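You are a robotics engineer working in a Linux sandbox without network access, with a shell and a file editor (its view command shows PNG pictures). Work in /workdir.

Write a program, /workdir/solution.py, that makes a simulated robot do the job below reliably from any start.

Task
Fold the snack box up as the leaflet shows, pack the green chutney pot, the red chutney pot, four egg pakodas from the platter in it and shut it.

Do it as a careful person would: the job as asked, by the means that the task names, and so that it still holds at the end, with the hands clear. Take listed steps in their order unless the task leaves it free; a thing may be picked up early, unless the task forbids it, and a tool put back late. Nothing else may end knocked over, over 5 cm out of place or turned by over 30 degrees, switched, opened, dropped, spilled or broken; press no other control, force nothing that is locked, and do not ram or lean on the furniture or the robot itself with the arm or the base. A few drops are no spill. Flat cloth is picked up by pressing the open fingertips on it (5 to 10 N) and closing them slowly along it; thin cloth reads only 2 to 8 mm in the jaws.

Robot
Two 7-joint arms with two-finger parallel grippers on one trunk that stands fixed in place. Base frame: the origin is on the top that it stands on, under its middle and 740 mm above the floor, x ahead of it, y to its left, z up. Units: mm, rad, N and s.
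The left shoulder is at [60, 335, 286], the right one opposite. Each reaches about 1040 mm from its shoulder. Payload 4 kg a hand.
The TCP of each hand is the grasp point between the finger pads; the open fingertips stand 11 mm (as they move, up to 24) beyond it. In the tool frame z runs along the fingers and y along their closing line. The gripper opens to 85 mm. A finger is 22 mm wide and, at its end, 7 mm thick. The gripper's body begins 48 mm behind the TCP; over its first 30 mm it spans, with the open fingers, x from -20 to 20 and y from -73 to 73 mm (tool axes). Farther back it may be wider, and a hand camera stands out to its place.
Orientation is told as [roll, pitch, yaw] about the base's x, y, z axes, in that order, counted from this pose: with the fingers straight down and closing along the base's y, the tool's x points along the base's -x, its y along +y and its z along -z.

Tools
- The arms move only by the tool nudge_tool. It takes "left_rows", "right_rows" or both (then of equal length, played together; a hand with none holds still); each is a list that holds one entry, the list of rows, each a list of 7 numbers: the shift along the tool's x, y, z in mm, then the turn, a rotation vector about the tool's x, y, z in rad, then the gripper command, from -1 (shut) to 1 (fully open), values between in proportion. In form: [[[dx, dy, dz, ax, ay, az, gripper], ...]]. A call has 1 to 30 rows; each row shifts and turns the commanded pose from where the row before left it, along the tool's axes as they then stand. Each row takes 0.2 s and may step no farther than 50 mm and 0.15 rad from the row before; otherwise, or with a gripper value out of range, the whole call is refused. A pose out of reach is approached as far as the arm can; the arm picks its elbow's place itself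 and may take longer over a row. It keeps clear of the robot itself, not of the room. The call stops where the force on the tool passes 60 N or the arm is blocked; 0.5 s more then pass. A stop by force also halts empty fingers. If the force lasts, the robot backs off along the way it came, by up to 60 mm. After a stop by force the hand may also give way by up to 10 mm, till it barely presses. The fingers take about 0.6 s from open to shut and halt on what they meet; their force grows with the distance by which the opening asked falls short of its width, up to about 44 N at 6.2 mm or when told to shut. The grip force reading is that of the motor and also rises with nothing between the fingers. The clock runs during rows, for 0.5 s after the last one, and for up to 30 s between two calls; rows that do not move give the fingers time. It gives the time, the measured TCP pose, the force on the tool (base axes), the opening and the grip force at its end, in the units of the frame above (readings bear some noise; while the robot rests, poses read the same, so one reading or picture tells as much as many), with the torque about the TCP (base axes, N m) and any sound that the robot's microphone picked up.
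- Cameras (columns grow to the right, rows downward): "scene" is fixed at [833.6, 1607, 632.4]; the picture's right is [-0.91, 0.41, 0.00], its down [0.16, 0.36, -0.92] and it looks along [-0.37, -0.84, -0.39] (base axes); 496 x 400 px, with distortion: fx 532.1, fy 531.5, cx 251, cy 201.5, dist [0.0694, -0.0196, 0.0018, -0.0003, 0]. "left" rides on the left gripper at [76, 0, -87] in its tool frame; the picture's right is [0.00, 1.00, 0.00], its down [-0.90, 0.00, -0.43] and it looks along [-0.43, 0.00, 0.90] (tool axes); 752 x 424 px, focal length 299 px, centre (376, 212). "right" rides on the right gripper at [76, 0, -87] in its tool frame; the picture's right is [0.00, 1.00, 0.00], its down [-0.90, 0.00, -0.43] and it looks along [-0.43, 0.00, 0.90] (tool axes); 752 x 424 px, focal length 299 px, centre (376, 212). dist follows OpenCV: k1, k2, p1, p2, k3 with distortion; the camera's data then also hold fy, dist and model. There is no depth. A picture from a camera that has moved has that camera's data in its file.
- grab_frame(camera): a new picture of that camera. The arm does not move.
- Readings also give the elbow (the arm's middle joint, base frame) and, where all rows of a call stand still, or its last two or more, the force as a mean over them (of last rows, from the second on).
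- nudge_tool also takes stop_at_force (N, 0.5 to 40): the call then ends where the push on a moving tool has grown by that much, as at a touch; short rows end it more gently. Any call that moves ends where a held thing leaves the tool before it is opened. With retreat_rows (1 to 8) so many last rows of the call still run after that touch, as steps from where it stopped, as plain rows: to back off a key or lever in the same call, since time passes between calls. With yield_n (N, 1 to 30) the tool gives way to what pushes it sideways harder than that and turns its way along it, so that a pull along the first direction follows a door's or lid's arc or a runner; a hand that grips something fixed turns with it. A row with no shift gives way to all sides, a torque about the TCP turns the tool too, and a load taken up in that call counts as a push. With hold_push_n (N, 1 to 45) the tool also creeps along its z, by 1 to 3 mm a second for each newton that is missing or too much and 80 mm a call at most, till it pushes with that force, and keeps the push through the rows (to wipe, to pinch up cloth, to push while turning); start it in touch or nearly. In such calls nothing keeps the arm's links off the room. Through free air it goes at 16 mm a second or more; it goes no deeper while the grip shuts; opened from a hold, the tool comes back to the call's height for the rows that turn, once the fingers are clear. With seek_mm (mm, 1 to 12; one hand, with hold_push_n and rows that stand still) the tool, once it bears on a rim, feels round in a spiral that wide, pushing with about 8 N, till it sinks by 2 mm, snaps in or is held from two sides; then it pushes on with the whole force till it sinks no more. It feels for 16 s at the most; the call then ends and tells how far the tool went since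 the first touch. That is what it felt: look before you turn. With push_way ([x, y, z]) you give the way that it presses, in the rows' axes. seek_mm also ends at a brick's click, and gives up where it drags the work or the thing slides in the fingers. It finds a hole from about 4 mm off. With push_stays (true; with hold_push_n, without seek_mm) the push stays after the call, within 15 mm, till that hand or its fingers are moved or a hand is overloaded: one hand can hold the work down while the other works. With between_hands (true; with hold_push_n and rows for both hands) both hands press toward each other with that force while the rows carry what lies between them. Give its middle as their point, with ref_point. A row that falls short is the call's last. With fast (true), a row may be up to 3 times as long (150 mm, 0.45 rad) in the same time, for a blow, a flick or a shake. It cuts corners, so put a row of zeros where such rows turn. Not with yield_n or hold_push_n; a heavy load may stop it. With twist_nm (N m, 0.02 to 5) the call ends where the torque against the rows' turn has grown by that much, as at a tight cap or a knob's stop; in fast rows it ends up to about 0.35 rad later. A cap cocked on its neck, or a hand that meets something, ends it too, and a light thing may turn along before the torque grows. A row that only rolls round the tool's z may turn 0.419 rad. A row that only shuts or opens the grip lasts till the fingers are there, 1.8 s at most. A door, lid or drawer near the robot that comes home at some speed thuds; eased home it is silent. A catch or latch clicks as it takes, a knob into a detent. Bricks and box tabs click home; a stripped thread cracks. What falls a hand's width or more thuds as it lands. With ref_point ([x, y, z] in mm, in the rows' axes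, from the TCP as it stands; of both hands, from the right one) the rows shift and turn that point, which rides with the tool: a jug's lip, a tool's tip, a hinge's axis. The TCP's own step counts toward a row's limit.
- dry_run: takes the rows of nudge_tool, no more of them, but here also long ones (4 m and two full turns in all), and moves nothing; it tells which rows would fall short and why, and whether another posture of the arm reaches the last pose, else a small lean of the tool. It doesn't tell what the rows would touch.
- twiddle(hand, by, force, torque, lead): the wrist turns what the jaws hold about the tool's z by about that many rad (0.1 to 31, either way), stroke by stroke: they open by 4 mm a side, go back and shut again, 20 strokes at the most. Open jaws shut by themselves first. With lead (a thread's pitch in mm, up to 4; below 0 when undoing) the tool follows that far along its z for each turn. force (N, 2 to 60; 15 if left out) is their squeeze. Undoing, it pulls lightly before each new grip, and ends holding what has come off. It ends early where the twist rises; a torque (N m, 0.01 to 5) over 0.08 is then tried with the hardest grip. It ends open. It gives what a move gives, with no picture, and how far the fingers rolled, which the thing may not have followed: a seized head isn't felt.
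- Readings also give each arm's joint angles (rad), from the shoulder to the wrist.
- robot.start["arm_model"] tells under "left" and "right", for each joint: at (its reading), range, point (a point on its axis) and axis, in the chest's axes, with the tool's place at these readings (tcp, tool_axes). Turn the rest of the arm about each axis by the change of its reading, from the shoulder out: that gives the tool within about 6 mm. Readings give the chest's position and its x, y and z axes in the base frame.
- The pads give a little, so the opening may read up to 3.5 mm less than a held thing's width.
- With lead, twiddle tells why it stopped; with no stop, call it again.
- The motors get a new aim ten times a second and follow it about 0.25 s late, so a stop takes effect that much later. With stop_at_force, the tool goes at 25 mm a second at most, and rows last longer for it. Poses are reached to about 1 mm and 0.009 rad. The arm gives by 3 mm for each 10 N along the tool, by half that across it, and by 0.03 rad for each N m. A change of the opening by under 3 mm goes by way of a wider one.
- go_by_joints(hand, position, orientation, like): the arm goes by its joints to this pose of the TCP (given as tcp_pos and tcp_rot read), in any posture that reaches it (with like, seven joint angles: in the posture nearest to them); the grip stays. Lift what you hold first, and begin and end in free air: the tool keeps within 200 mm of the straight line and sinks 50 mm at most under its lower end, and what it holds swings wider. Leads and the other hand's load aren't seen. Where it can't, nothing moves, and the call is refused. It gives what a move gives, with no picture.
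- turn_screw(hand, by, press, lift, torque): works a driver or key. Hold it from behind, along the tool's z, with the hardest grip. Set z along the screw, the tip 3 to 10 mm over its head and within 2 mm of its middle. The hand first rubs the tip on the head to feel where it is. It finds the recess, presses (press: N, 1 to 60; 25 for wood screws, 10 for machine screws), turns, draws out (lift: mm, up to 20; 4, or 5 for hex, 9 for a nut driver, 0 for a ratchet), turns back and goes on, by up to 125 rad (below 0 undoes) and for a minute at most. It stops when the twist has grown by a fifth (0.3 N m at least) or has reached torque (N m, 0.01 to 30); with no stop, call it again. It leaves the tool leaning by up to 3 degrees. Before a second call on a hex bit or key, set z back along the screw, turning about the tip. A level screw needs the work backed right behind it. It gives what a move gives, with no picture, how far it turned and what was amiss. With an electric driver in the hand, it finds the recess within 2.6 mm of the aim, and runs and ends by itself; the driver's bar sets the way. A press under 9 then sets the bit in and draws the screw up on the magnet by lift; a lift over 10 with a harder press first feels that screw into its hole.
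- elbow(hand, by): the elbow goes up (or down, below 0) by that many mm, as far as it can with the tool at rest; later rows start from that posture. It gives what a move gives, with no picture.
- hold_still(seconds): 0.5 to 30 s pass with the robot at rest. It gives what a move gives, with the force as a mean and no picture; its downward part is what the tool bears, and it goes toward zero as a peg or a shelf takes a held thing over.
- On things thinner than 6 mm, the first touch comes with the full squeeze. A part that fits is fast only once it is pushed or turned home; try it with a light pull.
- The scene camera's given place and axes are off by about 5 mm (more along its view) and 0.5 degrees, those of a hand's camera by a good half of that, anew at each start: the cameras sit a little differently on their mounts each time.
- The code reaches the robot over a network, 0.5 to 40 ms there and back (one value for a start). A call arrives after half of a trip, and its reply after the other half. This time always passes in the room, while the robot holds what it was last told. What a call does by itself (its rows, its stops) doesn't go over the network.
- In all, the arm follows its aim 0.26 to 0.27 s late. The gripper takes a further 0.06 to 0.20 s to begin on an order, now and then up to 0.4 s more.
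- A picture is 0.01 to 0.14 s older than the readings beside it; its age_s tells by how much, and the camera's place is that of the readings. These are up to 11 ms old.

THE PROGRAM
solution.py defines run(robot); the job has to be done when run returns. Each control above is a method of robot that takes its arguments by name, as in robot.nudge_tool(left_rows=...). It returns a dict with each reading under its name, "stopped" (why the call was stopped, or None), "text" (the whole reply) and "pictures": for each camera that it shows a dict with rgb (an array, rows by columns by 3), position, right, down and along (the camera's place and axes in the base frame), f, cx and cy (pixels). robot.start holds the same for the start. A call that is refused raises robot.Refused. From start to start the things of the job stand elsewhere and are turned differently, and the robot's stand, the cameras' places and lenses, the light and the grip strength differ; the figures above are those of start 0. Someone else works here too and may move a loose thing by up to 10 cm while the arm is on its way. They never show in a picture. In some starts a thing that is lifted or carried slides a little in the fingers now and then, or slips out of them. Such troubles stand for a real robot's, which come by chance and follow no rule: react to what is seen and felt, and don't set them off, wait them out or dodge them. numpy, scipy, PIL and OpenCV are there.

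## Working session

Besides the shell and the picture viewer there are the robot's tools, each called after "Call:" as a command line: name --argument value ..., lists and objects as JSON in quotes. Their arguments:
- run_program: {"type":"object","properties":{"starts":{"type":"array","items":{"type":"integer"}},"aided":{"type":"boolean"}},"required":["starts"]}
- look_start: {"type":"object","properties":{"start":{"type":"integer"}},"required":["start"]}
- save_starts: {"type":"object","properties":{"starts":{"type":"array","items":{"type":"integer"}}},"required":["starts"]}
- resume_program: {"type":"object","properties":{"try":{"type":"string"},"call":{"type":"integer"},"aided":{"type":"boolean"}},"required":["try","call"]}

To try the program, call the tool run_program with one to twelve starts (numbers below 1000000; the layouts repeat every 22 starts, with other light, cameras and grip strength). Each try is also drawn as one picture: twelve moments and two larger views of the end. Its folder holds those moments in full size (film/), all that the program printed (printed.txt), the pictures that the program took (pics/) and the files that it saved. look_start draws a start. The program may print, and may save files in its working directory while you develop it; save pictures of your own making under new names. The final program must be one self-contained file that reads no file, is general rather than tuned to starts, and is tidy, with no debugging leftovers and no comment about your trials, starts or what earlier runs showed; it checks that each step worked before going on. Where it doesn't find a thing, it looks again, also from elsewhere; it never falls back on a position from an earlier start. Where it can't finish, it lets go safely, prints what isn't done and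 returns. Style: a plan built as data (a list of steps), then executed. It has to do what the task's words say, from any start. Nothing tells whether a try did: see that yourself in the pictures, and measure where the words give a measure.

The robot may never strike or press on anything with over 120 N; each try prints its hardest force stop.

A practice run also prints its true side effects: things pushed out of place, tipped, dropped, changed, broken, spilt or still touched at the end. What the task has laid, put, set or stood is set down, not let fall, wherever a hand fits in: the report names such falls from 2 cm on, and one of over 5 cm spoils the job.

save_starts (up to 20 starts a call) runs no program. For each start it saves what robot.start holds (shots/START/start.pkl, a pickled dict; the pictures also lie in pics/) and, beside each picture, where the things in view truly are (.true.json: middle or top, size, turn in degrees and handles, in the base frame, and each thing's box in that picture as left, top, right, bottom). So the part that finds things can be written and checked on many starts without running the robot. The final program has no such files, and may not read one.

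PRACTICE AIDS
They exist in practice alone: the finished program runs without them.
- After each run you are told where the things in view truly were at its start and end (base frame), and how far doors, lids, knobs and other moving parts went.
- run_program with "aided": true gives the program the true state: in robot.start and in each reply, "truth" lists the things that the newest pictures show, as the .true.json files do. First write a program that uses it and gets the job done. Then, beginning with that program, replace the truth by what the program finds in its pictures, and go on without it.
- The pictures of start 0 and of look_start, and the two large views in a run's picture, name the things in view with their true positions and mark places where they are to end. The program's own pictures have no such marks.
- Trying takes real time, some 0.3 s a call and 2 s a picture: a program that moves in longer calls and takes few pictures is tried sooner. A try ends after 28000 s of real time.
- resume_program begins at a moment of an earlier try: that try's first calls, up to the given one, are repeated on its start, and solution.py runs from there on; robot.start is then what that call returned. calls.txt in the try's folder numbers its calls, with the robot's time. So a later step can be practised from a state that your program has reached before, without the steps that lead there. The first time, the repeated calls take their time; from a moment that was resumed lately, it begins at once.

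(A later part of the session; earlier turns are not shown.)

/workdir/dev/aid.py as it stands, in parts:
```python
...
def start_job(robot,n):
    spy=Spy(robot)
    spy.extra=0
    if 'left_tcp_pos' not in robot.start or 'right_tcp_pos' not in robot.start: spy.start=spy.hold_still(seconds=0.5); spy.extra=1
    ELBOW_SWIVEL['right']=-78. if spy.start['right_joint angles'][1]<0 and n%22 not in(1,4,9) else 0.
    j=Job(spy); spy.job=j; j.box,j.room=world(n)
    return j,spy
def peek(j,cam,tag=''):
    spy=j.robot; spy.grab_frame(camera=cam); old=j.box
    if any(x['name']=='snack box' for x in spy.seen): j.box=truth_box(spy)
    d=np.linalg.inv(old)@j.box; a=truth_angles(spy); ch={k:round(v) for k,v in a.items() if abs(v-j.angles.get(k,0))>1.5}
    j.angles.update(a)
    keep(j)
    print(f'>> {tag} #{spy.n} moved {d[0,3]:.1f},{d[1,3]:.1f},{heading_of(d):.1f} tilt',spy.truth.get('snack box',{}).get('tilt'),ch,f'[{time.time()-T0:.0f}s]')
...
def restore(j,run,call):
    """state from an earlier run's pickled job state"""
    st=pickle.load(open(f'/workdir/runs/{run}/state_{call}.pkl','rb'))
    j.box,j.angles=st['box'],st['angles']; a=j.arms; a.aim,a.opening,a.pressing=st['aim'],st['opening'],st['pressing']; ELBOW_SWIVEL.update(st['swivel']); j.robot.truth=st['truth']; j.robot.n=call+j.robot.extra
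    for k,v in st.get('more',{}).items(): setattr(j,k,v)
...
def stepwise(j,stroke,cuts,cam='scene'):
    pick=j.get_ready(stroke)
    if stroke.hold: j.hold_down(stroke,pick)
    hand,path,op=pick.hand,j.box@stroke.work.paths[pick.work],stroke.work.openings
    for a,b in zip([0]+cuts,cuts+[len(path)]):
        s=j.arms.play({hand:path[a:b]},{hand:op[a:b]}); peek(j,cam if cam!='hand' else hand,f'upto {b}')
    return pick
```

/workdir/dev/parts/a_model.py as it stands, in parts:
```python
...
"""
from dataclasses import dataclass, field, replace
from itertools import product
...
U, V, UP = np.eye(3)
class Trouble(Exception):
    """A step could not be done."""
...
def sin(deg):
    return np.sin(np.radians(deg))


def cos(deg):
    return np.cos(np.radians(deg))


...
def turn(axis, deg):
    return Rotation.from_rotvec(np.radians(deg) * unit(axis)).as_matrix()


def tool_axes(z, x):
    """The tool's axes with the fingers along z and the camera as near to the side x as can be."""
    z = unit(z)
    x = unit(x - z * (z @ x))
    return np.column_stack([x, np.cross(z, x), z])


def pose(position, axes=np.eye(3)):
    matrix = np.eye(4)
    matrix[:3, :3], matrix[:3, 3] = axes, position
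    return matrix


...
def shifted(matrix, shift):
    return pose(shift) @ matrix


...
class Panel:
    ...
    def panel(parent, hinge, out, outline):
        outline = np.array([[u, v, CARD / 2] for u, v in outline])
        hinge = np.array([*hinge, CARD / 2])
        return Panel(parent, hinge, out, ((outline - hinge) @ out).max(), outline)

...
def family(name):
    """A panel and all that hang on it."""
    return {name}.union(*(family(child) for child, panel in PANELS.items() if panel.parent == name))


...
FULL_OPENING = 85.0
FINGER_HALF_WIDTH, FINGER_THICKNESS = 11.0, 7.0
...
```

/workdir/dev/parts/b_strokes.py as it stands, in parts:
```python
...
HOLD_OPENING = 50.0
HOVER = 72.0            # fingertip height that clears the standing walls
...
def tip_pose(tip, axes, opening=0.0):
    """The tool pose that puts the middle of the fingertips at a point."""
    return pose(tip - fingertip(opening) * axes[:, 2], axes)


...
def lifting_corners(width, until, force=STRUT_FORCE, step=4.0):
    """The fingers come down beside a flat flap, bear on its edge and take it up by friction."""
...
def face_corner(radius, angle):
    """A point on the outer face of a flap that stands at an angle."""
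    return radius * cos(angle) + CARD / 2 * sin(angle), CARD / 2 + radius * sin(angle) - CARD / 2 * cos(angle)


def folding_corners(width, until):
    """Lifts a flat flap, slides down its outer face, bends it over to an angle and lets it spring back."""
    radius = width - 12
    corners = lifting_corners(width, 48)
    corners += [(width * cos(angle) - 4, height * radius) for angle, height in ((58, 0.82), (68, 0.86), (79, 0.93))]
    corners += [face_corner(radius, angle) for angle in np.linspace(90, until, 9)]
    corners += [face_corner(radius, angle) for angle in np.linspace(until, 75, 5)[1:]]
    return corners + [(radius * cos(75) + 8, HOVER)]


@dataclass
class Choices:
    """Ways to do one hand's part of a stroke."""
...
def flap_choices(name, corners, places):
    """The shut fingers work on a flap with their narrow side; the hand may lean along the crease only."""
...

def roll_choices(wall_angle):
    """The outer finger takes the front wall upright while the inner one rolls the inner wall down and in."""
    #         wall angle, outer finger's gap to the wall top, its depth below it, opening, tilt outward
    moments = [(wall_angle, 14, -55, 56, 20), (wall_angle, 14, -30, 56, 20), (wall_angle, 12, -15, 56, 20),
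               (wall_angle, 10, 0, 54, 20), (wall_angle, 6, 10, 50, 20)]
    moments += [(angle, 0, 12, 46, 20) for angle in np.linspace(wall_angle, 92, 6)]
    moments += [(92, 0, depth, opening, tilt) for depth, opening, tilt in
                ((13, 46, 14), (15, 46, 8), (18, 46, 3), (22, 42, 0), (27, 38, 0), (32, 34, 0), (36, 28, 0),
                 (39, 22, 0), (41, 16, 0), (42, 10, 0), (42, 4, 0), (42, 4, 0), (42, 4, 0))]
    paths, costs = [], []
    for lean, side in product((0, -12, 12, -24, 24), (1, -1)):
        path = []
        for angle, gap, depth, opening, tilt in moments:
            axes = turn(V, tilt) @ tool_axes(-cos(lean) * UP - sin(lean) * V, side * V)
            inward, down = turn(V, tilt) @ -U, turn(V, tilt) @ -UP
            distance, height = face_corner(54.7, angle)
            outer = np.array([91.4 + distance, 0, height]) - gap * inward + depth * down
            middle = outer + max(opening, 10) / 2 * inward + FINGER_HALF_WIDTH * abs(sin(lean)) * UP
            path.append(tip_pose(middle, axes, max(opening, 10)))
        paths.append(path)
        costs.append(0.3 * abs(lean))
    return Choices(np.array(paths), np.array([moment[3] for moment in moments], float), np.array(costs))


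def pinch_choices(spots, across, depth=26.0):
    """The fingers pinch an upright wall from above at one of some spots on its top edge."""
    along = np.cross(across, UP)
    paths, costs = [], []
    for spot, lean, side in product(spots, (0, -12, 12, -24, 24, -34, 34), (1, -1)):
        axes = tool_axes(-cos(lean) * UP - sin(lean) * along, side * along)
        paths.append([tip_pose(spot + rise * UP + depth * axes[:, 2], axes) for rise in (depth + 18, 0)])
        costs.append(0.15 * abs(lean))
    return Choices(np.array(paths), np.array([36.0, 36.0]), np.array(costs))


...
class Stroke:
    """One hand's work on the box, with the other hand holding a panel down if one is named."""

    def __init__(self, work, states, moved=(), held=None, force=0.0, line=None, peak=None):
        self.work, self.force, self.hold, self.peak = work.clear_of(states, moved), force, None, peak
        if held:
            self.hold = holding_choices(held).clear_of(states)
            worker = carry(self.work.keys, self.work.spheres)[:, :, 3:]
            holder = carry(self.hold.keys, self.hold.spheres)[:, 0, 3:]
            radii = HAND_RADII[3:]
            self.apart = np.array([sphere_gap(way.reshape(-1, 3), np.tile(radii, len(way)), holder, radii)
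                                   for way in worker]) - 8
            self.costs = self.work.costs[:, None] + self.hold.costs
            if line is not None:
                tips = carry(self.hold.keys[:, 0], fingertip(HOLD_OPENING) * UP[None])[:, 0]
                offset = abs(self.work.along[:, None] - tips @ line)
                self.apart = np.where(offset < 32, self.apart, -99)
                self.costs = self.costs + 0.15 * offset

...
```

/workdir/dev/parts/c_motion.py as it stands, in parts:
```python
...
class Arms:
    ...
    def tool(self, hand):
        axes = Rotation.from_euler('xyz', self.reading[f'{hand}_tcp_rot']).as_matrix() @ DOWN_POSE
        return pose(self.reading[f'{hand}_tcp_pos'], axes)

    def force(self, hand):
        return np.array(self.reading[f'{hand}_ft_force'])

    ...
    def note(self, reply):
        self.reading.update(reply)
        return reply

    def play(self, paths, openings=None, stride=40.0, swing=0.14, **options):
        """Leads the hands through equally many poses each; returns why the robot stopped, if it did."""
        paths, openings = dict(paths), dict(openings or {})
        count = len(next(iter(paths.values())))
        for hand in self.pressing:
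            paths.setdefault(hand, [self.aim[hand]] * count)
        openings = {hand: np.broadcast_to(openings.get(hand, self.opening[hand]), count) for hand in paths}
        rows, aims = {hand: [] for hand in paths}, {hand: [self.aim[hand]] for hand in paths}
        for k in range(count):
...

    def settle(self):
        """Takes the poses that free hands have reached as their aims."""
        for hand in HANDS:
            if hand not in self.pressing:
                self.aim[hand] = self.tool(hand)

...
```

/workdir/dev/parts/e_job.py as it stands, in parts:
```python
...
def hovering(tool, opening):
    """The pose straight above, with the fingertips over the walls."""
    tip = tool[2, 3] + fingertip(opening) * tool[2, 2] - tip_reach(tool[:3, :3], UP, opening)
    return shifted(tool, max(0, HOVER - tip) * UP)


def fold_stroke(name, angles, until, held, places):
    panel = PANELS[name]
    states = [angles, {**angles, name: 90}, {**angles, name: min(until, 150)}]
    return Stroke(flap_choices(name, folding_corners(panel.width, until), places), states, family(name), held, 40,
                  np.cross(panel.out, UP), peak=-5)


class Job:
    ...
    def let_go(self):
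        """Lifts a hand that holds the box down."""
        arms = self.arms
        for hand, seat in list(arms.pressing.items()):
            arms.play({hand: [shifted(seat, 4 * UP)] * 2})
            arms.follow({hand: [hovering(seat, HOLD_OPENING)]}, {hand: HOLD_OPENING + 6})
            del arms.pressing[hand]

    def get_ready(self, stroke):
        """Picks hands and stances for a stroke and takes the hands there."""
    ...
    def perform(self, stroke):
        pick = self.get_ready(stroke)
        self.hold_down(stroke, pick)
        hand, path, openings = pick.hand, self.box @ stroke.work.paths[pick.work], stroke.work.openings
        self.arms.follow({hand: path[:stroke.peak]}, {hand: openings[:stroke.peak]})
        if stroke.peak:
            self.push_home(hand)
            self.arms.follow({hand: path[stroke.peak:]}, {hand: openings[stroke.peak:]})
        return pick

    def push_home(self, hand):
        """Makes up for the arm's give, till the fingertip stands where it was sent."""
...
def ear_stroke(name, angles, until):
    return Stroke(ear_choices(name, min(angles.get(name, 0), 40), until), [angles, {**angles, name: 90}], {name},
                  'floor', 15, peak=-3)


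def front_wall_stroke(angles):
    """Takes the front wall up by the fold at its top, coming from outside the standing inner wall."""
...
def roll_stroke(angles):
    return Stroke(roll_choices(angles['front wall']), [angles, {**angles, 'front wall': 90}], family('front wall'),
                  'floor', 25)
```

```bash
cd /workdir; python - <<'E'
p='dev/parts/b_strokes.py'; s=open(p).read()
old=s[s.index("def roll_choices"):s.index("def pinch_choices")]
new='''def roll_choices():
    """The outer finger takes the front wall upright while the inner one rolls the inner wall down and in."""
    #          u and z of the outer fingertip, opening, tilt outward
    moments = [(180, 52, 44, 30), (160, 50, 44, 30), (145, 49, 44, 30), (130, 47, 44, 30), (115, 45, 44, 30),
               (102, 43, 44, 30), (94, 42, 44, 30), (90, 42, 44, 30), (90, 42, 41, 22), (90, 41, 38, 15),
               (91, 39, 35, 8), (91, 36, 32, 2), (91, 32, 28, 0), (91, 28, 24, 0), (92, 25, 20, 0), (92, 23, 16, 0),
               (92, 22, 12, 0), (93, 22, 0, 0), (93, 22, 0, 0), (93, 22, 0, 0)]
    paths, costs = [], []
    for lean, side in product((0, -12, 12, -24, 24), (1, -1)):
        path = []
        for u, z, opening, tilt in moments:
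            axes = turn(V, tilt) @ tool_axes(-cos(lean) * UP - sin(lean) * V, side * V)
            opening = max(opening, 10)
            middle = [u, 0, z + FINGER_HALF_WIDTH * abs(sin(lean))] + turn(V, tilt) @ -U * opening / 2
            path.append(tip_pose(middle, axes, opening))
        paths.append(path)
        costs.append(0.3 * abs(lean))
    return Choices(np.array(paths), np.array([moment[2] for moment in moments], float), np.array(costs))


'''
s=s.replace(old,new); open(p,'w').write(s)
p='dev/parts/e_job.py'; s=open(p).read()
s=s.replace("roll_choices(angles['front wall'])","roll_choices()")
s=s.replace('''            arms.play({hand: [shifted(seat, 4 * UP)] * 2})
            arms.follow({hand: [hovering(seat, HOLD_OPENING)]}, {hand: HOLD_OPENING + 6})
            del arms.pressing[hand]
''','''            del arms.pressing[hand]
            arms.follow({hand: [seat, shifted(seat, 8 * UP), hovering(seat, HOLD_OPENING)]}, {hand: HOLD_OPENING + 6})
''')
open(p,'w').write(s)
p='dev/parts/c_motion.py'; s=open(p).read()
old=s[s.index("    def play"):s.index("    def settle")]
new='''    def play(self, paths, openings=None, stride=40.0, swing=0.14, carrying=False, **options):
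        """Leads the hands through equally many poses each; returns why the robot stopped, if it did. Card that
        comes off the fingers ends the move only if something is being carried."""
        count = len(next(iter(paths.values())))
        paths = {**{hand: [self.aim[hand]] * count for hand in self.pressing}, **paths}
        openings = {hand: np.broadcast_to((openings or {}).get(hand, self.opening[hand]), count) for hand in paths}
        moment, hitches = 0, 0
        while moment < count:
            rows, aims, moments = self.make_rows(paths, openings, moment, stride, swing)
            reply = self.note(self.robot.nudge_tool(**{f'{hand}_rows': [rows[hand]] for hand in paths}, **options))
            stopped = reply['stopped']
            for hand in paths:
                self.aim[hand] = self.tool(hand) if stopped else aims[hand]
                self.opening[hand] = (rows[hand][-1][6] + 1) / 2 * FULL_OPENING
            if not stopped:
                moment = moments[-1]
            elif 'left the tool' in stopped and not carrying and hitches < 6:
                moment, hitches = moments[int(re.search(r'row (\\d+)', stopped).group(1)) - 1], hitches + 1
            else:
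                return stopped
        return None

    def make_rows(self, paths, openings, moment, stride, swing):
        """One call's rows from a moment of the paths on, the aims they end at and the moment due at each row."""
        rows, aims, moments = {hand: [] for hand in paths}, {hand: self.aim[hand] for hand in paths}, [moment]
        while moment < len(next(iter(paths.values()))) and len(moments) <= 30:
            steps = {hand: np.linalg.inv(aims[hand]) @ path[moment] for hand, path in paths.items()}
            turns = {hand: Rotation.from_matrix(step[:3, :3]).as_rotvec() for hand, step in steps.items()}
            parts = 1 + int(max(max(np.linalg.norm(steps[hand][:3, 3]) / stride, np.linalg.norm(turns[hand]) / swing)
                                for hand in paths))
            for hand in paths:
                shift, twist = steps[hand][:3, 3] / parts, turns[hand] / parts
                grip = float(2 * openings[hand][moment] / FULL_OPENING - 1)
                rows[hand].append([*shift.tolist(), *twist.tolist(), grip])
                aims[hand] = aims[hand] @ pose(shift, Rotation.from_rotvec(twist).as_matrix())
            moment += parts == 1
            moments.append(moment)
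        return rows, aims, moments

    def follow(self, paths, openings=None, **options):
        stopped = self.play(paths, openings, **options)
        if stopped:
            raise Trouble(f'the arm stopped: {stopped}')

'''
s=s.replace(old,new); open(p,'w').write(s)
p='dev/parts/a_model.py'; s=open(p).read()
s=s.replace("from dataclasses","import re\nfrom dataclasses"); open(p,'w').write(s)
E
cat > solution.py <<'E'
exec(open('/workdir/dev/aid.py').read())
def run(robot):
    j,spy=start_job(robot,8); restore(j,'021_start8',49)
    p=stepwise(j,roll_stroke(j.angles),[4,8,11,14,17]); peek(j,p.hand); print(j.angles)
E
```

```text
(no output)
```

Call:
resume_program --try "021_start8" --call 49 --aided true

```text
start 8: the program ran to its end; ended at 115 s after 17 calls; force stops 0; side effects: wj box is still touched; wj box front is still touched; wj box inner is still touched; picture: runs/023_start8/film.png
truly, at the start (base frame, mm): snack box middle [266.0, 394.0, 2.0], turned 112.0 degrees; green chutney pot middle [663.0, 569.0, 26.0], turned -129.0 degrees; snack box inside top [264.0, 394.0, 3.0], turned 112.0 degrees; red chutney pot middle [614.0, 508.0, 26.0], turned -129.0 degrees; egg pakoda middle [490.0, 610.0, 25.0], turned 121.0 degrees; egg pakoda middle [598.0, 622.0, 25.0], turned -169.0 degrees; egg pakoda middle [540.0, 670.0, 25.0], turned 51.0 degrees; egg pakoda middle [549.0, 562.0, 25.0], turned -99.0 degrees; snack box right front ear middle [334.0, 542.0, 2.0], turned to -0.0 degrees (shut 90.0, open 0.0); platter middle [578.0, 588.0, 6.0], turned -129.0 degrees; snack box inner wall middle [431.0, 459.0, 2.0], turned to -0.0 degrees (shut 90.0, open 0.0); snack box wall top middle [403.0, 449.0, 2.0], turned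 to -0.0 degrees (shut 90.0, open 0.0); snack box front wall middle [376.0, 438.0, 2.0], turned to -0.0 degrees (shut 90.0, open 0.0); snack box right side middle [224.0, 499.0, 2.0], turned to 0.0 degrees (shut 90.0, open 0.0); snack box left front ear middle [416.0, 332.0, 2.0], turned to -0.0 degrees (shut 90.0, open 0.0); snack box leaflet middle [442.0, 99.0, 133.0], turned -145.0 degrees
truly, at the end (base frame, mm): snack box middle [268.0, 395.0, 1.0], turned 112.0 degrees; green chutney pot middle [663.0, 569.0, 26.0], turned -129.0 degrees; snack box inside top [266.0, 394.0, 3.0], turned 112.0 degrees; red chutney pot middle [614.0, 508.0, 26.0], turned -129.0 degrees; egg pakoda middle [490.0, 610.0, 25.0], turned 121.0 degrees; egg pakoda middle [598.0, 622.0, 25.0], turned -169.0 degrees; egg pakoda middle [540.0, 670.0, 25.0], turned 51.0 degrees; egg pakoda middle [549.0, 562.0, 25.0], turned -99.0 degrees; snack box wall top middle [352.0, 429.0, 58.0], turned to 28.1 degrees (shut 90.0, open 0.0); snack box inner wall middle [336.0, 422.0, 40.0], turned to 115.2 degrees (shut 90.0, open 0.0); snack box front wall middle [353.0, 429.0, 28.0], turned to 89.4 degrees (shut 90.0, open 0.0); snack box left side middle [301.0, 312.0, 28.0], turned to 84.7 degrees (shut 90.0, open 0.0); snack box right front ear middle [328.0, 483.0, 31.0], turned to 89.5 degrees (shut 90.0, open 0.0); snack box left back ear middle [198.0, 259.0, 27.0], turned to -21.6 degrees (shut 90.0, open 0.0); snack box back wall middle [158.0, 351.0, 2.0], turned to 0.3 degrees (shut 90.0, open 0.0); snack box right side middle [235.0, 478.0, 28.0], turned to 84.7 degrees (shut 90.0, open 0.0)
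truly, parts that move: snack box right front ear turns from 90 (shut) to 0 (open) degrees: -0 at the start, -0 to 90.3 on the way, 89.5 at the end; snack box inner wall turns from 90 (shut) to 0 (open) degrees: -0 at the start, -0 to 115.2 on the way, 115.2 at the end; snack box wall top turns from 90 (shut) to 0 (open) degrees: -0 at the start, -0 to 28.1 on the way, 28.1 at the end; snack box front wall turns from 90 (shut) to 0 (open) degrees: -0 at the start, -0 to 90.5 on the way, 89.4 at the end; snack box right side turns from 90 (shut) to 0 (open) degrees: 0 at the start, 0 to 84.7 on the way, 84.7 at the end; snack box left front ear turns from 90 (shut) to 0 (open) degrees: -0 at the start, -0 to -0 on the way, -0 at the end; snack box left side turns from 90 (shut) to 0 (open) degrees: 78 at the start, 78 to 84.7 on the way, 84.7 at the end; snack box back wall turns from 90 (shut) to 0 (open) degrees: 0.1 at the start, 0 to 0.3 on the way, 0.3 at the end
#50 t99 | R -27,-0,76 F-0,0,-1 w56 de47 
#51 t102 | L 160,1,86 F0,-1,1 w43 de69 | R -27,-50,75 F0,1,-0 w50 de65 
#52 t104 | R -27,-50,6 F-1,0,9 w51 de68 
#53 t105 | R -26,-50,5 F-4,-1,26 w52 de65 
#54 t107 | L 110,-1,58 F0,-1,1 w43 de69 | R -26,-50,5 F-3,-1,26 w52 de65 
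>> upto 4 #55 moved 0.1,-0.3,-0.1 tilt 0 {'right front ear': 83, 'inner wall': 93, 'front wall': 58} [16s]
#56 t108 | L 72,0,54 F4,-0,1 w44 de67 | R -26,-49,5 F-2,-1,27 w52 de65 
>> upto 8 #57 moved -0.1,-0.0,0.0 tilt 0 {'right front ear': 90, 'inner wall': 83, 'front wall': 90} [19s]
#58 t110 | L 74,1,50 F0,1,19 w37 de55 | R -26,-49,5 F-4,-0,26 w52 de65 
>> upto 11 #59 moved -0.1,0.0,0.1 tilt 0 {'inner wall': 100, 'wall top': 5} [25s]
#60 t111 | L 75,0,46 F-9,1,50 w35 de45 | R -26,-49,5 F-4,-0,26 w52 de65 
>> upto 14 #61 moved 0.0,0.1,0.1 tilt 0 {'inner wall': 106, 'wall top': 9} [29s]
#62 t113 | L 77,1,38 F-14,-0,44 w32 de45 | R -26,-49,5 F-3,-1,26 w52 de65 
>> upto 17 #63 moved 0.1,0.0,-0.1 tilt 0 {'inner wall': 112, 'wall top': 19, 'left wall': 83} [33s]
#64 t114 | L 80,1,32 F-11,2,25 w27 de44 | R -26,-49,5 F-3,-1,27 w52 de65 
>> upto 20 #65 moved 0.2,-0.0,0.0 tilt 0 {'inner wall': 115, 'wall top': 28, 'left wall': 85} [37s]
>>  #66 moved 0.0,-0.0,0.0 tilt 0 {} [39s]
{'right front ear': 89.5, 'inner wall': 115.2, 'wall top': 28.1, 'front wall': 89.4, 'left back ear': -21.6, 'right wall': 84.7, 'left wing': 0.0, 'left wall': 84.7, 'left front ear': 76.9, 'back wall': 0.3, 'right back ear': -36.2, 'lid': -0.1}
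```

```bash
cd /workdir; python - <<'E'
p='dev/parts/b_strokes.py'; s=open(p).read()
a=s.index("    moments = [(180, 52"); b=s.index("    paths, costs = [], []",a)
s=s[:a]+'''    moments = [(180, 52, 44, 30), (160, 50, 44, 30), (145, 49, 44, 30), (130, 47, 44, 30), (115, 45, 44, 30),
               (106, 43, 44, 30), (104, 42, 41, 22), (104, 41, 37, 14), (104, 39, 34, 6), (103, 36, 31, 0),
               (100, 33, 28, 0), (97, 30, 25, 0), (94, 27, 21, 0), (93, 25, 17, 0),
               (93, 23, 12, 0), (93, 22, 0, 0), (93, 22, 0, 0), (93, 22, 0, 0)]
'''+s[b:]
open(p,'w').write(s)
E
cat > solution.py <<'E'
exec(open('/workdir/dev/aid.py').read())
def run(robot):
    j,spy=start_job(robot,8); restore(j,'021_start8',49)
    p=stepwise(j,roll_stroke(j.angles),[6,8,10,12,14]); peek(j,p.hand); print(j.angles)
E
```

```text
(no output)
```

Call:
resume_program --try "021_start8" --call 49 --aided true

```text
start 8: the program ran to its end; ended at 111 s after 17 calls; force stops 2, the hardest at 63 N; side effects: wj box is still touched; wj box front is still touched; wj box inner is still touched; picture: runs/024_start8/film.png
truly, at the start (base frame, mm): snack box middle [266.0, 394.0, 2.0], turned 112.0 degrees; green chutney pot middle [663.0, 569.0, 26.0], turned -129.0 degrees; snack box inside top [264.0, 394.0, 3.0], turned 112.0 degrees; red chutney pot middle [614.0, 508.0, 26.0], turned -129.0 degrees; egg pakoda middle [490.0, 610.0, 25.0], turned 121.0 degrees; egg pakoda middle [598.0, 622.0, 25.0], turned -169.0 degrees; egg pakoda middle [540.0, 670.0, 25.0], turned 51.0 degrees; egg pakoda middle [549.0, 562.0, 25.0], turned -99.0 degrees; snack box right front ear middle [334.0, 542.0, 2.0], turned to -0.0 degrees (shut 90.0, open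 0.0); platter middle [578.0, 588.0, 6.0], turned -129.0 degrees; snack box inner wall middle [431.0, 459.0, 2.0], turned to -0.0 degrees (shut 90.0, open 0.0); snack box wall top middle [403.0, 449.0, 2.0], turned to -0.0 degrees (shut 90.0, open 0.0); snack box front wall middle [376.0, 438.0, 2.0], turned to -0.0 degrees (shut 90.0, open 0.0); snack box right side middle [224.0, 499.0, 2.0], turned to 0.0 degrees (shut 90.0, open 0.0); snack box left front ear middle [416.0, 332.0, 2.0], turned to -0.0 degrees (shut 90.0, open 0.0); snack box leaflet middle [442.0, 99.0, 133.0], turned -145.0 degrees
truly, at the end (base frame, mm): snack box middle [269.0, 396.0, 5.0], turned 112.0 degrees; green chutney pot middle [663.0, 569.0, 26.0], turned -129.0 degrees; snack box inside top [267.0, 395.0, 6.0], turned 112.0 degrees; red chutney pot middle [614.0, 508.0, 26.0], turned -129.0 degrees; egg pakoda middle [490.0, 610.0, 25.0], turned 121.0 degrees; egg pakoda middle [598.0, 622.0, 25.0], turned -169.0 degrees; egg pakoda middle [540.0, 670.0, 25.0], turned 51.0 degrees; egg pakoda middle [549.0, 562.0, 25.0], turned -99.0 degrees; snack box wall top middle [350.0, 428.0, 64.0], turned to 20.1 degrees (shut 90.0, open 0.0); snack box inner wall middle [339.0, 424.0, 43.0], turned to 131.7 degrees (shut 90.0, open 0.0); snack box front wall middle [353.0, 429.0, 34.0], turned to 90.5 degrees (shut 90.0, open 0.0); snack box left side middle [300.0, 314.0, 31.0], turned to 87.5 degrees (shut 90.0, open 0.0); snack box right front ear middle [328.0, 482.0, 35.0], turned to 89.8 degrees (shut 90.0, open 0.0); snack box left back ear middle [197.0, 261.0, 27.0], turned to -21.6 degrees (shut 90.0, open 0.0); snack box back wall middle [159.0, 352.0, 2.0], turned to 1.9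 degrees (shut 90.0, open 0.0); snack box right side middle [235.0, 477.0, 31.0], turned to 87.1 degrees (shut 90.0, open 0.0)
truly, parts that move: snack box right front ear turns from 90 (shut) to 0 (open) degrees: -0 at the start, -0 to 100.4 on the way, 89.8 at the end; snack box inner wall turns from 90 (shut) to 0 (open) degrees: -0 at the start, -0 to 131.8 on the way, 131.7 at the end; snack box wall top turns from 90 (shut) to 0 (open) degrees: -0 at the start, -2.9 to 20.1 on the way, 20.1 at the end; snack box front wall turns from 90 (shut) to 0 (open) degrees: -0 at the start, -0 to 91.6 on the way, 90.5 at the end; snack box right side turns from 90 (shut) to 0 (open) degrees: 0 at the start, 0 to 87.1 on the way, 87.1 at the end; snack box left front ear turns from 90 (shut) to 0 (open) degrees: -0 at the start, -0 to -0 on the way, -0 at the end; snack box left side turns from 90 (shut) to 0 (open) degrees: 78 at the start, 78 to 87.5 on the way, 87.5 at the end; snack box back wall turns from 90 (shut) to 0 (open) degrees: 0.1 at the start, 0 to 1.9 on the way, 1.9 at the end
#50 t99 | R -27,-0,76 F-0,0,-0 w56 de47 
#51 t102 | L 161,0,86 F0,-1,1 w43 de69 | R -27,-50,75 F0,1,-0 w50 de65 
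#52 t103 | R -27,-49,6 F-1,1,9 w50 de69 
#53 t104 | R -27,-49,6 F-2,0,28 w52 de68 
#54 t106 | L 86,-0,56 F0,1,0 w44 de69 | R -27,-49,6 F-3,1,27 w52 de68 
>> upto 6 #55 moved 0.1,-0.2,-0.1 tilt 0 {'right front ear': 86, 'inner wall': 95, 'front wall': 73} [18s]
#56 t107 | L 78,0,53 F-10,1,21 w40 de63 | R -27,-49,6 F-2,0,28 w52 de68 
>> upto 8 #57 moved -0.1,-0.0,-0.0 tilt 0 {'right front ear': 88, 'inner wall': 101, 'wall top': -1, 'front wall': 83, 'left wall': 80} [23s]
#58 t108 | L 71,0,50 F-21,-1,42 w40 de56 | R -26,-49,6 F-3,0,27 w52 de69 
>> upto 10 #59 moved 0.1,0.2,0.0 tilt 0 {'right front ear': 100, 'inner wall': 103, 'front wall': 92, 'left wall': 85} [28s]
#60 t109 | L 72,0,50 F-22,-2,54 w39 de58 | R -26,-49,6 F-4,2,26 w52 de66 
>> upto 12 #61 moved 0.1,-0.1,-0.0 tilt 0 {'inner wall': 106} [32s]
#62 t110 | L 73,1,50 F4,-1,3 w36 de57 | R -26,-49,6 F-1,-0,3 w50 de68 stopped in row 2 (left hand): the force on the tool passed its limit at 63 N (the readings are from  stops so far: 1, the hardest at 63 N
>> upto 14 #63 moved -0.4,0.3,0.2 tilt 0 {'inner wall': 109, 'wall top': -3} [36s]
#64 t111 | L 83,-0,40 F1,1,-1 w19 de53 | R -25,-49,9 F-1,-0,5 w50 de67 stopped in row 3 (left hand): the force on the tool passed its limit at 62 N (the readings are from  stops so far: 2, the hardest at 63 N
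>> upto 18 #65 moved 1.3,0.2,-0.2 tilt 2 {'right front ear': 90, 'inner wall': 132, 'wall top': 20, 'right wall': 87, 'back wall': 2} [40s]
>>  #66 moved 0.0,0.0,-0.0 tilt 2 {} [41s]
{'right front ear': 89.8, 'inner wall': 131.7, 'wall top': 20.1, 'front wall': 90.5, 'left back ear': -21.6, 'right wall': 87.1, 'left wing': 0.0, 'left wall': 87.5, 'left front ear': 76.9, 'back wall': 1.9, 'right back ear': -35.9, 'lid': -0.1}
```

```bash
cd /workdir; python - <<'E'
p='dev/parts/b_strokes.py'; s=open(p).read()
a=s.index("def folding_corners"); b=s.index("@dataclass\nclass Choices")
s=s[:a]+'''def folding_corners(width, start, until):
    """Lifts a flap if it lies flat, bends it over by its outer face to an angle and lets it spring back."""
    radius = width - 12
    if start < 30:
        corners = lifting_corners(width, 48)
        corners += [(width * cos(angle) - 4, height * radius) for angle, height in ((58, 0.82), (68, 0.86), (79, 0.93))]
    else:
        outside = width * cos(min(start, 90)) + 14
        corners = [(outside, width + 8), (outside, 0.6 * width * sin(start)), (6, 0.9 * radius)]
    corners += [face_corner(radius, angle) for angle in np.linspace(90, until, 9)]
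    corners += [face_corner(radius, angle) for angle in np.linspace(until, 75, 5)[1:]]
    return corners + [(radius * cos(75) + 8, HOVER)]


'''+s[b:]
open(p,'w').write(s)
p='dev/parts/e_job.py'; s=open(p).read()
s=s.replace("def fold_stroke(name, angles, until, held, places):","def fold_stroke(name, angles, until, held, places, dwell=0.0):")
s=s.replace('''    return Stroke(flap_choices(name, folding_corners(panel.width, until), places), states, family(name), held, 40,
                  np.cross(panel.out, UP), peak=-5)''','''    work = flap_choices(name, folding_corners(panel.width, angles.get(name, 0), until), places)
    return Stroke(work, states, family(name), held, 40, np.cross(panel.out, UP), peak=-5, dwell=dwell)''')
s=s.replace('''            self.push_home(hand)
''','''            self.push_home(hand)
            if stroke.dwell:
                self.arms.wait(stroke.dwell)
''')
open(p,'w').write(s)
p='dev/parts/b_strokes.py'; s=open(p).read()
s=s.replace("line=None, peak=None):","line=None, peak=None, dwell=0.0):").replace("        if held:\n","        self.dwell = dwell\n        if held:\n")
open(p,'w').write(s)
p='dev/parts/c_motion.py'; s=open(p).read()
s=s.replace("    def settle(self):","    def wait(self, seconds):\n        self.note(self.robot.hold_still(seconds=float(seconds)))\n\n    def settle(self):")
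open(p,'w').write(s)
E
cat > solution.py <<'E'
exec(open('/workdir/dev/aid.py').read())
def run(robot):
    j,spy=start_job(robot,8); restore(j,'020_start8',4); spy.quiet=True
    P=(-54,-27,0,27,54)
    orig=j.push_home
    def ph(h): orig(h); peek(j,'scene','peak F%.0f'%np.linalg.norm(j.arms.force(h)))
    j.push_home=ph
    for d in(0,0,0,15):
        p=j.perform(fold_stroke('left wall',j.angles,163,'floor',P,d)); peek(j,p.hand,f'left {d}')
    for d in(15,15):
        p=j.perform(fold_stroke('right wall',j.angles,163,'floor',P,d)); peek(j,p.hand,f'right {d}')
    spy.quiet=False; j.arms.wait(20); peek(j,'scene')
E
```

```text
(no output)
```

Call:
resume_program --try "020_start8" --call 4 --aided true

```text
start 8: the program ran to its end; ended at 144 s after 47 calls; force stops 0; side effects: wj box is still touched; picture: runs/025_start8/film.png
truly, at the start (base frame, mm): snack box middle [266.0, 394.0, 2.0], turned 112.0 degrees; green chutney pot middle [663.0, 569.0, 26.0], turned -129.0 degrees; snack box inside top [264.0, 394.0, 3.0], turned 112.0 degrees; red chutney pot middle [614.0, 508.0, 26.0], turned -129.0 degrees; egg pakoda middle [490.0, 610.0, 25.0], turned 121.0 degrees; egg pakoda middle [598.0, 622.0, 25.0], turned -169.0 degrees; egg pakoda middle [540.0, 670.0, 25.0], turned 51.0 degrees; egg pakoda middle [549.0, 562.0, 25.0], turned -99.0 degrees; snack box right front ear middle [334.0, 542.0, 2.0], turned to -0.0 degrees (shut 90.0, open 0.0); platter middle [578.0, 588.0, 6.0], turned -129.0 degrees; snack box inner wall middle [431.0, 459.0, 2.0], turned to -0.0 degrees (shut 90.0, open 0.0); snack box wall top middle [403.0, 449.0, 2.0], turned to -0.0 degrees (shut 90.0, open 0.0); snack box front wall middle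 [376.0, 438.0, 2.0], turned to -0.0 degrees (shut 90.0, open 0.0); snack box right side middle [224.0, 499.0, 2.0], turned to 0.0 degrees (shut 90.0, open 0.0); snack box left front ear middle [416.0, 332.0, 2.0], turned to -0.0 degrees (shut 90.0, open 0.0); snack box leaflet middle [442.0, 99.0, 133.0], turned -145.0 degrees
truly, at the end (base frame, mm): snack box middle [269.0, 397.0, 1.0], turned 112.0 degrees; green chutney pot middle [663.0, 569.0, 26.0], turned -129.0 degrees; snack box inside top [267.0, 397.0, 3.0], turned 112.0 degrees; red chutney pot middle [614.0, 508.0, 26.0], turned -129.0 degrees; egg pakoda middle [490.0, 610.0, 25.0], turned 121.0 degrees; egg pakoda middle [598.0, 622.0, 25.0], turned -169.0 degrees; egg pakoda middle [540.0, 670.0, 25.0], turned 51.0 degrees; egg pakoda middle [549.0, 562.0, 25.0], turned -99.0 degrees; snack box left side middle [300.0, 320.0, 28.0], turned to 95.8 degrees (shut 90.0, open 0.0); snack box right side middle [238.0, 475.0, 28.0], turned to 96.7 degrees (shut 90.0, open 0.0); snack box right front ear middle [331.0, 535.0, 30.0], turned to -45.1 degrees (shut 90.0, open 0.0); snack box front wall middle [379.0, 442.0, 2.0], turned to 0.0 degrees (shut 90.0, open 0.0); snack box back wall middle [159.0, 353.0, 2.0], turned to 0.4 degrees (shut 90.0, open 0.0); snack box left front ear middle [409.0, 342.0, 30.0], turned to -43.4 degrees (shut 90.0, open 0.0); snack box right back ear middle [129.0, 453.0, 30.0], turned to -45.1 degrees (shut 90.0, open 0.0); snack box left back ear middle [206.0, 260.0, 30.0], turned to -43.4 degrees (shut 90.0, open 0.0)
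truly, parts that move: snack box right front ear turns from 90 (shut) to 0 (open) degrees: -0 at the start, -78.9 to -0 on the way, -45.1 at the end; snack box inner wall turns from 90 (shut) to 0 (open) degrees: -0 at the start, -0 to -0 on the way, -0 at the end; snack box wall top turns from 90 (shut) to 0 (open) degrees: -0 at the start, -0 to -0 on the way, -0 at the end; snack box front wall turns from 90 (shut) to 0 (open) degrees: -0 at the start, -0 to -0 on the way, 0 at the end; snack box right side turns from 90 (shut) to 0 (open) degrees: 0 at the start, 0 to 161.6 on the way, 96.7 at the end; snack box left front ear turns from 90 (shut) to 0 (open) degrees: -0 at the start, -76.2 to -0 on the way, -43.4 at the end; snack box left side turns from 90 (shut) to 0 (open) degrees: -0 at the start, -0 to 160.2 on the way, 95.8 at the end; snack box left back ear turns from 90 (shut) to 0 (open) degrees: 0 at the start, -76.1 to 0 on the way, -43.4 at the end
>> peak F32 #10 moved 1.7,3.3,0.6 tilt 0 {'left back ear': -43, 'left wall': 152, 'left front ear': -43} [38s]
>> left 0 #12 moved 0.1,0.2,-0.1 tilt 0 {'left back ear': -31, 'left wall': 81, 'left front ear': -31} [43s]
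>> peak F14 #16 moved -0.0,-0.0,-0.0 tilt 0 {'left back ear': -73, 'left wall': 160, 'left front ear': -73} [54s]
>> left 0 #18 moved -0.0,-0.0,-0.0 tilt 0 {'left back ear': -34, 'left wall': 84, 'left front ear': -34} [58s]
>> peak F16 #22 moved 0.2,0.0,0.2 tilt 0 {'left back ear': -74, 'left wall': 160, 'left front ear': -74} [68s]
>> left 0 #24 moved 0.0,0.0,0.0 tilt 0 {'left back ear': -35, 'left wall': 88, 'left front ear': -35} [71s]
>> peak F16 #28 moved 0.0,0.0,0.0 tilt 0 {'left back ear': -74, 'left wall': 160, 'left front ear': -74} [83s]
>> left 15 #31 moved 0.3,0.5,-0.1 tilt 0 {'left back ear': -43, 'left wall': 96, 'left front ear': -44} [116s]
>> peak F29 #39 moved 0.9,-2.3,-0.2 tilt 0 {'right front ear': -78, 'right wall': 161, 'right back ear': -78} [143s]
>> right 15 #42 moved 0.0,0.0,-0.0 tilt 0 {'right front ear': -45, 'right wall': 97, 'right back ear': -45} [168s]
>> peak F12 #46 moved 0.2,-0.1,0.1 tilt 0 {'right front ear': -75, 'right wall': 160, 'right back ear': -75} [182s]
>> right 15 #49 moved 0.4,-0.1,-0.1 tilt 0 {'right front ear': -45, 'right wall': 97, 'right back ear': -45} [220s]
#50 t144 | L 0,117,73 F1,1,0 w0 de51 | R 0,-24,5 F-5,-2,42 w53 de4 
>>  #51 moved 0.1,0.4,0.1 tilt 0 {} [251s]
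```

```bash
cd /workdir; python - <<'E'
p='dev/parts/b_strokes.py'; s=open(p).read()
a=s.index("    moments = [(180, 52"); b=s.index("    paths, costs = [], []",a)
s=s[:a]+'''    moments = [(180, 52, 44, 30), (160, 50, 44, 30), (145, 49, 44, 30), (130, 47, 44, 30), (115, 45, 44, 30),
               (102, 43, 44, 30), (93, 42, 44, 30), (92, 42, 41, 22), (92, 42, 38, 14), (92, 41, 35, 6),
               (92, 38, 32, 0), (92, 34, 28, 0), (92, 30, 24, 0), (92, 27, 20, 0), (92, 25, 16, 0),
               (93, 24, 12, 0), (93, 24, 0, 0), (93, 24, 0, 0), (93, 24, 0, 0)]
'''+s[b:]
open(p,'w').write(s)
E
cat > solution.py <<'E'
exec(open('/workdir/dev/aid.py').read())
def run(robot):
    j,spy=start_job(robot,8); restore(j,'025_start8',51); spy.quiet=True
    for w in('left front ear','right front ear'):
        p=j.perform(ear_stroke(w,j.angles,152)); peek(j,p.hand,w)
    p=j.perform(fold_stroke('inner wall',j.angles,165,'floor',(-20,0,20))); peek(j,p.hand,'inner')
    p=j.perform(front_wall_stroke(j.angles)); peek(j,'scene','front'); print(j.angles)
    spy.quiet=False
    p=stepwise(j,roll_stroke(j.angles),[7,10,12,14,16]); peek(j,p.hand); print(j.angles)
E
```

```text
(no output)
```

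Call:
resume_program --try "025_start8" --call 51 --aided true

```text
start 8: the program crashed; ended at 182 s after 19 calls; force stops 1, the hardest at 60 N; side effects: wj box is still touched; wj box inner is still touched; picture: runs/026_start8/film.png
truly, at the start (base frame, mm): snack box middle [266.0, 394.0, 2.0], turned 112.0 degrees; green chutney pot middle [663.0, 569.0, 26.0], turned -129.0 degrees; snack box inside top [264.0, 394.0, 3.0], turned 112.0 degrees; red chutney pot middle [614.0, 508.0, 26.0], turned -129.0 degrees; egg pakoda middle [490.0, 610.0, 25.0], turned 121.0 degrees; egg pakoda middle [598.0, 622.0, 25.0], turned -169.0 degrees; egg pakoda middle [540.0, 670.0, 25.0], turned 51.0 degrees; egg pakoda middle [549.0, 562.0, 25.0], turned -99.0 degrees; snack box right front ear middle [334.0, 542.0, 2.0], turned to -0.0 degrees (shut 90.0, open 0.0); platter middle [578.0, 588.0, 6.0], turned -129.0 degrees; snack box inner wall middle [431.0, 459.0, 2.0], turned to -0.0 degrees (shut 90.0, open 0.0); snack box wall top middle [403.0, 449.0, 2.0], turned to -0.0 degrees (shut 90.0, open 0.0); snack box front wall middle [376.0, 438.0, 2.0], turned to -0.0 degrees (shut 90.0, open 0.0); snack box right side middle [224.0, 499.0, 2.0], turned to 0.0 degrees (shut 90.0, open 0.0); snack box left front ear middle [416.0, 332.0, 2.0], turned to -0.0 degrees (shut 90.0, open 0.0); snack box leaflet middle [442.0, 99.0, 133.0], turned -145.0 degrees
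truly, at the end (base frame, mm): snack box middle [235.0, 367.0, 2.0], turned 107.0 degrees; green chutney pot middle [663.0, 569.0, 26.0], turned -129.0 degrees; snack box inside top [234.0, 367.0, 3.0], turned 107.0 degrees; red chutney pot middle [614.0, 508.0, 26.0], turned -129.0 degrees; egg pakoda middle [490.0, 610.0, 25.0], turned 121.0 degrees; egg pakoda middle [598.0, 622.0, 25.0], turned -169.0 degrees; egg pakoda middle [540.0, 670.0, 25.0], turned 51.0 degrees; egg pakoda middle [549.0, 562.0, 25.0], turned -99.0 degrees; snack box inner wall middle [383.0, 412.0, 30.0], turned to 73.4 degrees (shut 90.0, open 0.0); snack box wall top middle [377.0, 410.0, 4.0], turned to 8.1 degrees (shut 90.0, open 0.0); snack box front wall middle [348.0, 402.0, 2.0], turned to 1.8 degrees (shut 90.0, open 0.0); snack box left side middle [260.0, 287.0, 28.0], turned to 95.1 degrees (shut 90.0, open 0.0); snack box right side middle [210.0, 452.0, 28.0], turned to 86.3 degrees (shut 90.0, open 0.0); snack box left front ear middle [372.0, 320.0, 28.0], turned to -1.4 degrees (shut 90.0, open 0.0); snack box right front ear middle [323.0, 484.0, 28.0], turned to 4.7 degrees (shut 90.0, open 0.0); snack box back wall middle [122.0, 333.0, 2.0], turned to 0.4 degrees (shut 90.0, open 0.0)
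truly, parts that move: snack box right front ear turns from 90 (shut) to 0 (open) degrees: -0 at the start, -78.9 to 4.7 on the way, 4.7 at the end; snack box inner wall turns from 90 (shut) to 0 (open) degrees: -0 at the start, -0 to 73.4 on the way, 73.4 at the end; snack box wall top turns from 90 (shut) to 0 (open) degrees: -0 at the start, -0 to 8.1 on the way, 8.1 at the end; snack box front wall turns from 90 (shut) to 0 (open) degrees: -0 at the start, -0 to 1.8 on the way, 1.8 at the end; snack box right side turns from 90 (shut) to 0 (open) degrees: 0 at the start, 0 to 161.6 on the way, 86.3 at the end; snack box left front ear turns from 90 (shut) to 0 (open) degrees: -0 at the start, -76.2 to -0 on the way, -1.4 at the end; snack box left side turns from 90 (shut) to 0 (open) degrees: -0 at the start, -0 to 160.2 on the way, 95.1 at the end; snack box left back ear turns from 90 (shut) to 0 (open) degrees: 0 at the start, -76.1 to 0 on the way, -43.4 at the end
>> left front ear #57 moved -9.2,8.6,3.1 tilt 0 {'left wall': 97, 'left front ear': -2} [284s]
#62 t165 | L 58,48,33 F-0,2,2 w0 de3 | R -29,-49,4 F-2,-1,0 w52 de8 stopped in row 14 (right hand): the held thing left the tool; the commanded pose is now the measured
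>> right front ear #65 moved -19.0,-23.8,-8.9 tilt 0 {'right front ear': 3, 'left wall': 95} [308s]
#70 t182 | L 155,1,33 F2,2,1 w0 de4 | R -5,-0,6 F-0,-0,3 w50 de5 stopped in row 30 (right hand): the force on the tool passed its limit at 60 N (the readings are fro stops so far: 1, the hardest at 60 N
Traceback (most recent call last):
  File "solution.py", line 6, in run
    p=j.perform(fold_stroke('inner wall',j.angles,165,'floor',(-20,0,20))); peek(j,p.hand,'inner')
  File "/tmp/built_1000.py", line 778, in perform
    self.arms.follow({hand: path[:stroke.peak]}, {hand: openings[:stroke.peak]})
    ~~~~~~~~~~~~~~~~^^^^^^^^^^^^^^^^^^^^^^^^^^^^^^^^^^^^^^^^^^^^^^^^^^^^^^^^^^^^
  File "/tmp/built_1000.py", line 606, in follow
    raise Trouble(f'the arm stopped: {stopped}')
<run_path>.Trouble: the arm stopped: stopped in row 30 (right hand): the force on the tool passed its limit at 60 N (the readings are from after the stop); the commanded pose is now the measured one
```

```bash
cd /workdir; cat > dev/showlog.py <<'E'
import pickle,sys,numpy as np,glob
np.set_printoptions(precision=2,suppress=True,linewidth=200)
f=open(glob.glob(f'/workdir/runs/{sys.argv[1]}*')[0]+'/log.pkl','rb'); L=[]
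while True:
    try: L.append(pickle.load(f))
    except EOFError: break
h=sys.argv[2]
for r in L[int(sys.argv[3]):int(sys.argv[4]) if len(sys.argv)>4 else None]:
    print(r['clock'],np.round(r[h+'_tcp_pos']),np.array(r[h+'_tcp_rot']),np.round(r[h+'_ft_force']),np.array(r[h+'_joint angles']))
E
python dev/showlog.py 026 right -9; python dev/showlog.py 023 right 1 6
```

```text
161.4 [254. 346.  24.] [-0.   -0.    2.01] [ 2. -5. 15.] [-1.63 -1.46 -1.66  0.57 -1.44  1.61 -2.08]
164.9 [252. 346.  24.] [ 0.01 -0.    2.02] [-1. -1.  0.] [-1.64 -1.46 -1.66  0.55 -1.44  1.63 -2.08]
166.2 [256. 347.  23.] [-0.   -0.01  2.01] [-1. -4. 18.] [-1.63 -1.46 -1.66  0.56 -1.44  1.61 -2.08]
167.6 [256. 347.  23.] [-0.   -0.01  2.01] [ 0. -1. 18.] [-1.63 -1.46 -1.66  0.56 -1.44  1.61 -2.08]
169.2 [255. 345.  92.] [ 0.   -0.    2.01] [ 0. -1. -0.] [-1.66 -1.37 -1.65  0.49 -1.41  1.71 -2.12]
171.7 [251. 367.  94.] [-0.01 -0.26  1.86] [0. 1. 0.] [-1.55 -1.33 -1.69  0.87 -1.54  1.52 -2.01]
173.4 [251. 367.  25.] [ 0.   -0.27  1.85] [-0. -2. 14.] [-1.54 -1.42 -1.74  0.93 -1.6   1.42 -1.96]
174.9 [252. 367.  25.] [ 0.01 -0.29  1.85] [-4. -2. 42.] [-1.54 -1.42 -1.75  0.95 -1.61  1.42 -1.93]
181.6 [248. 365.  26.] [ 0.03 -0.29  1.85] [-0. -0.  3.] [-1.55 -1.41 -1.76  0.94 -1.61  1.44 -1.94]
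102.1 [264. 334.  95.] [ 0.   -0.26  1.95] [ 0.  1. -0.] [-1.6  -1.17 -2.05  1.   -1.23  1.35 -1.83]
103.9 [264. 334.  26.] [ 0.   -0.27  1.96] [-1. -0.  9.] [-1.59 -1.26 -2.08  1.05 -1.3   1.25 -1.76]
105.4 [264. 334.  25.] [ 0.   -0.28  1.96] [-4. -2. 26.] [-1.6  -1.26 -2.09  1.06 -1.31  1.25 -1.74]
106.7 [264. 334.  25.] [ 0.   -0.28  1.96] [-2. -2. 26.] [-1.6  -1.26 -2.09  1.06 -1.31  1.25 -1.74]
108.1 [264. 334.  25.] [ 0.   -0.28  1.96] [-2. -2. 27.] [-1.6  -1.26 -2.09  1.06 -1.31  1.25 -1.74]
```

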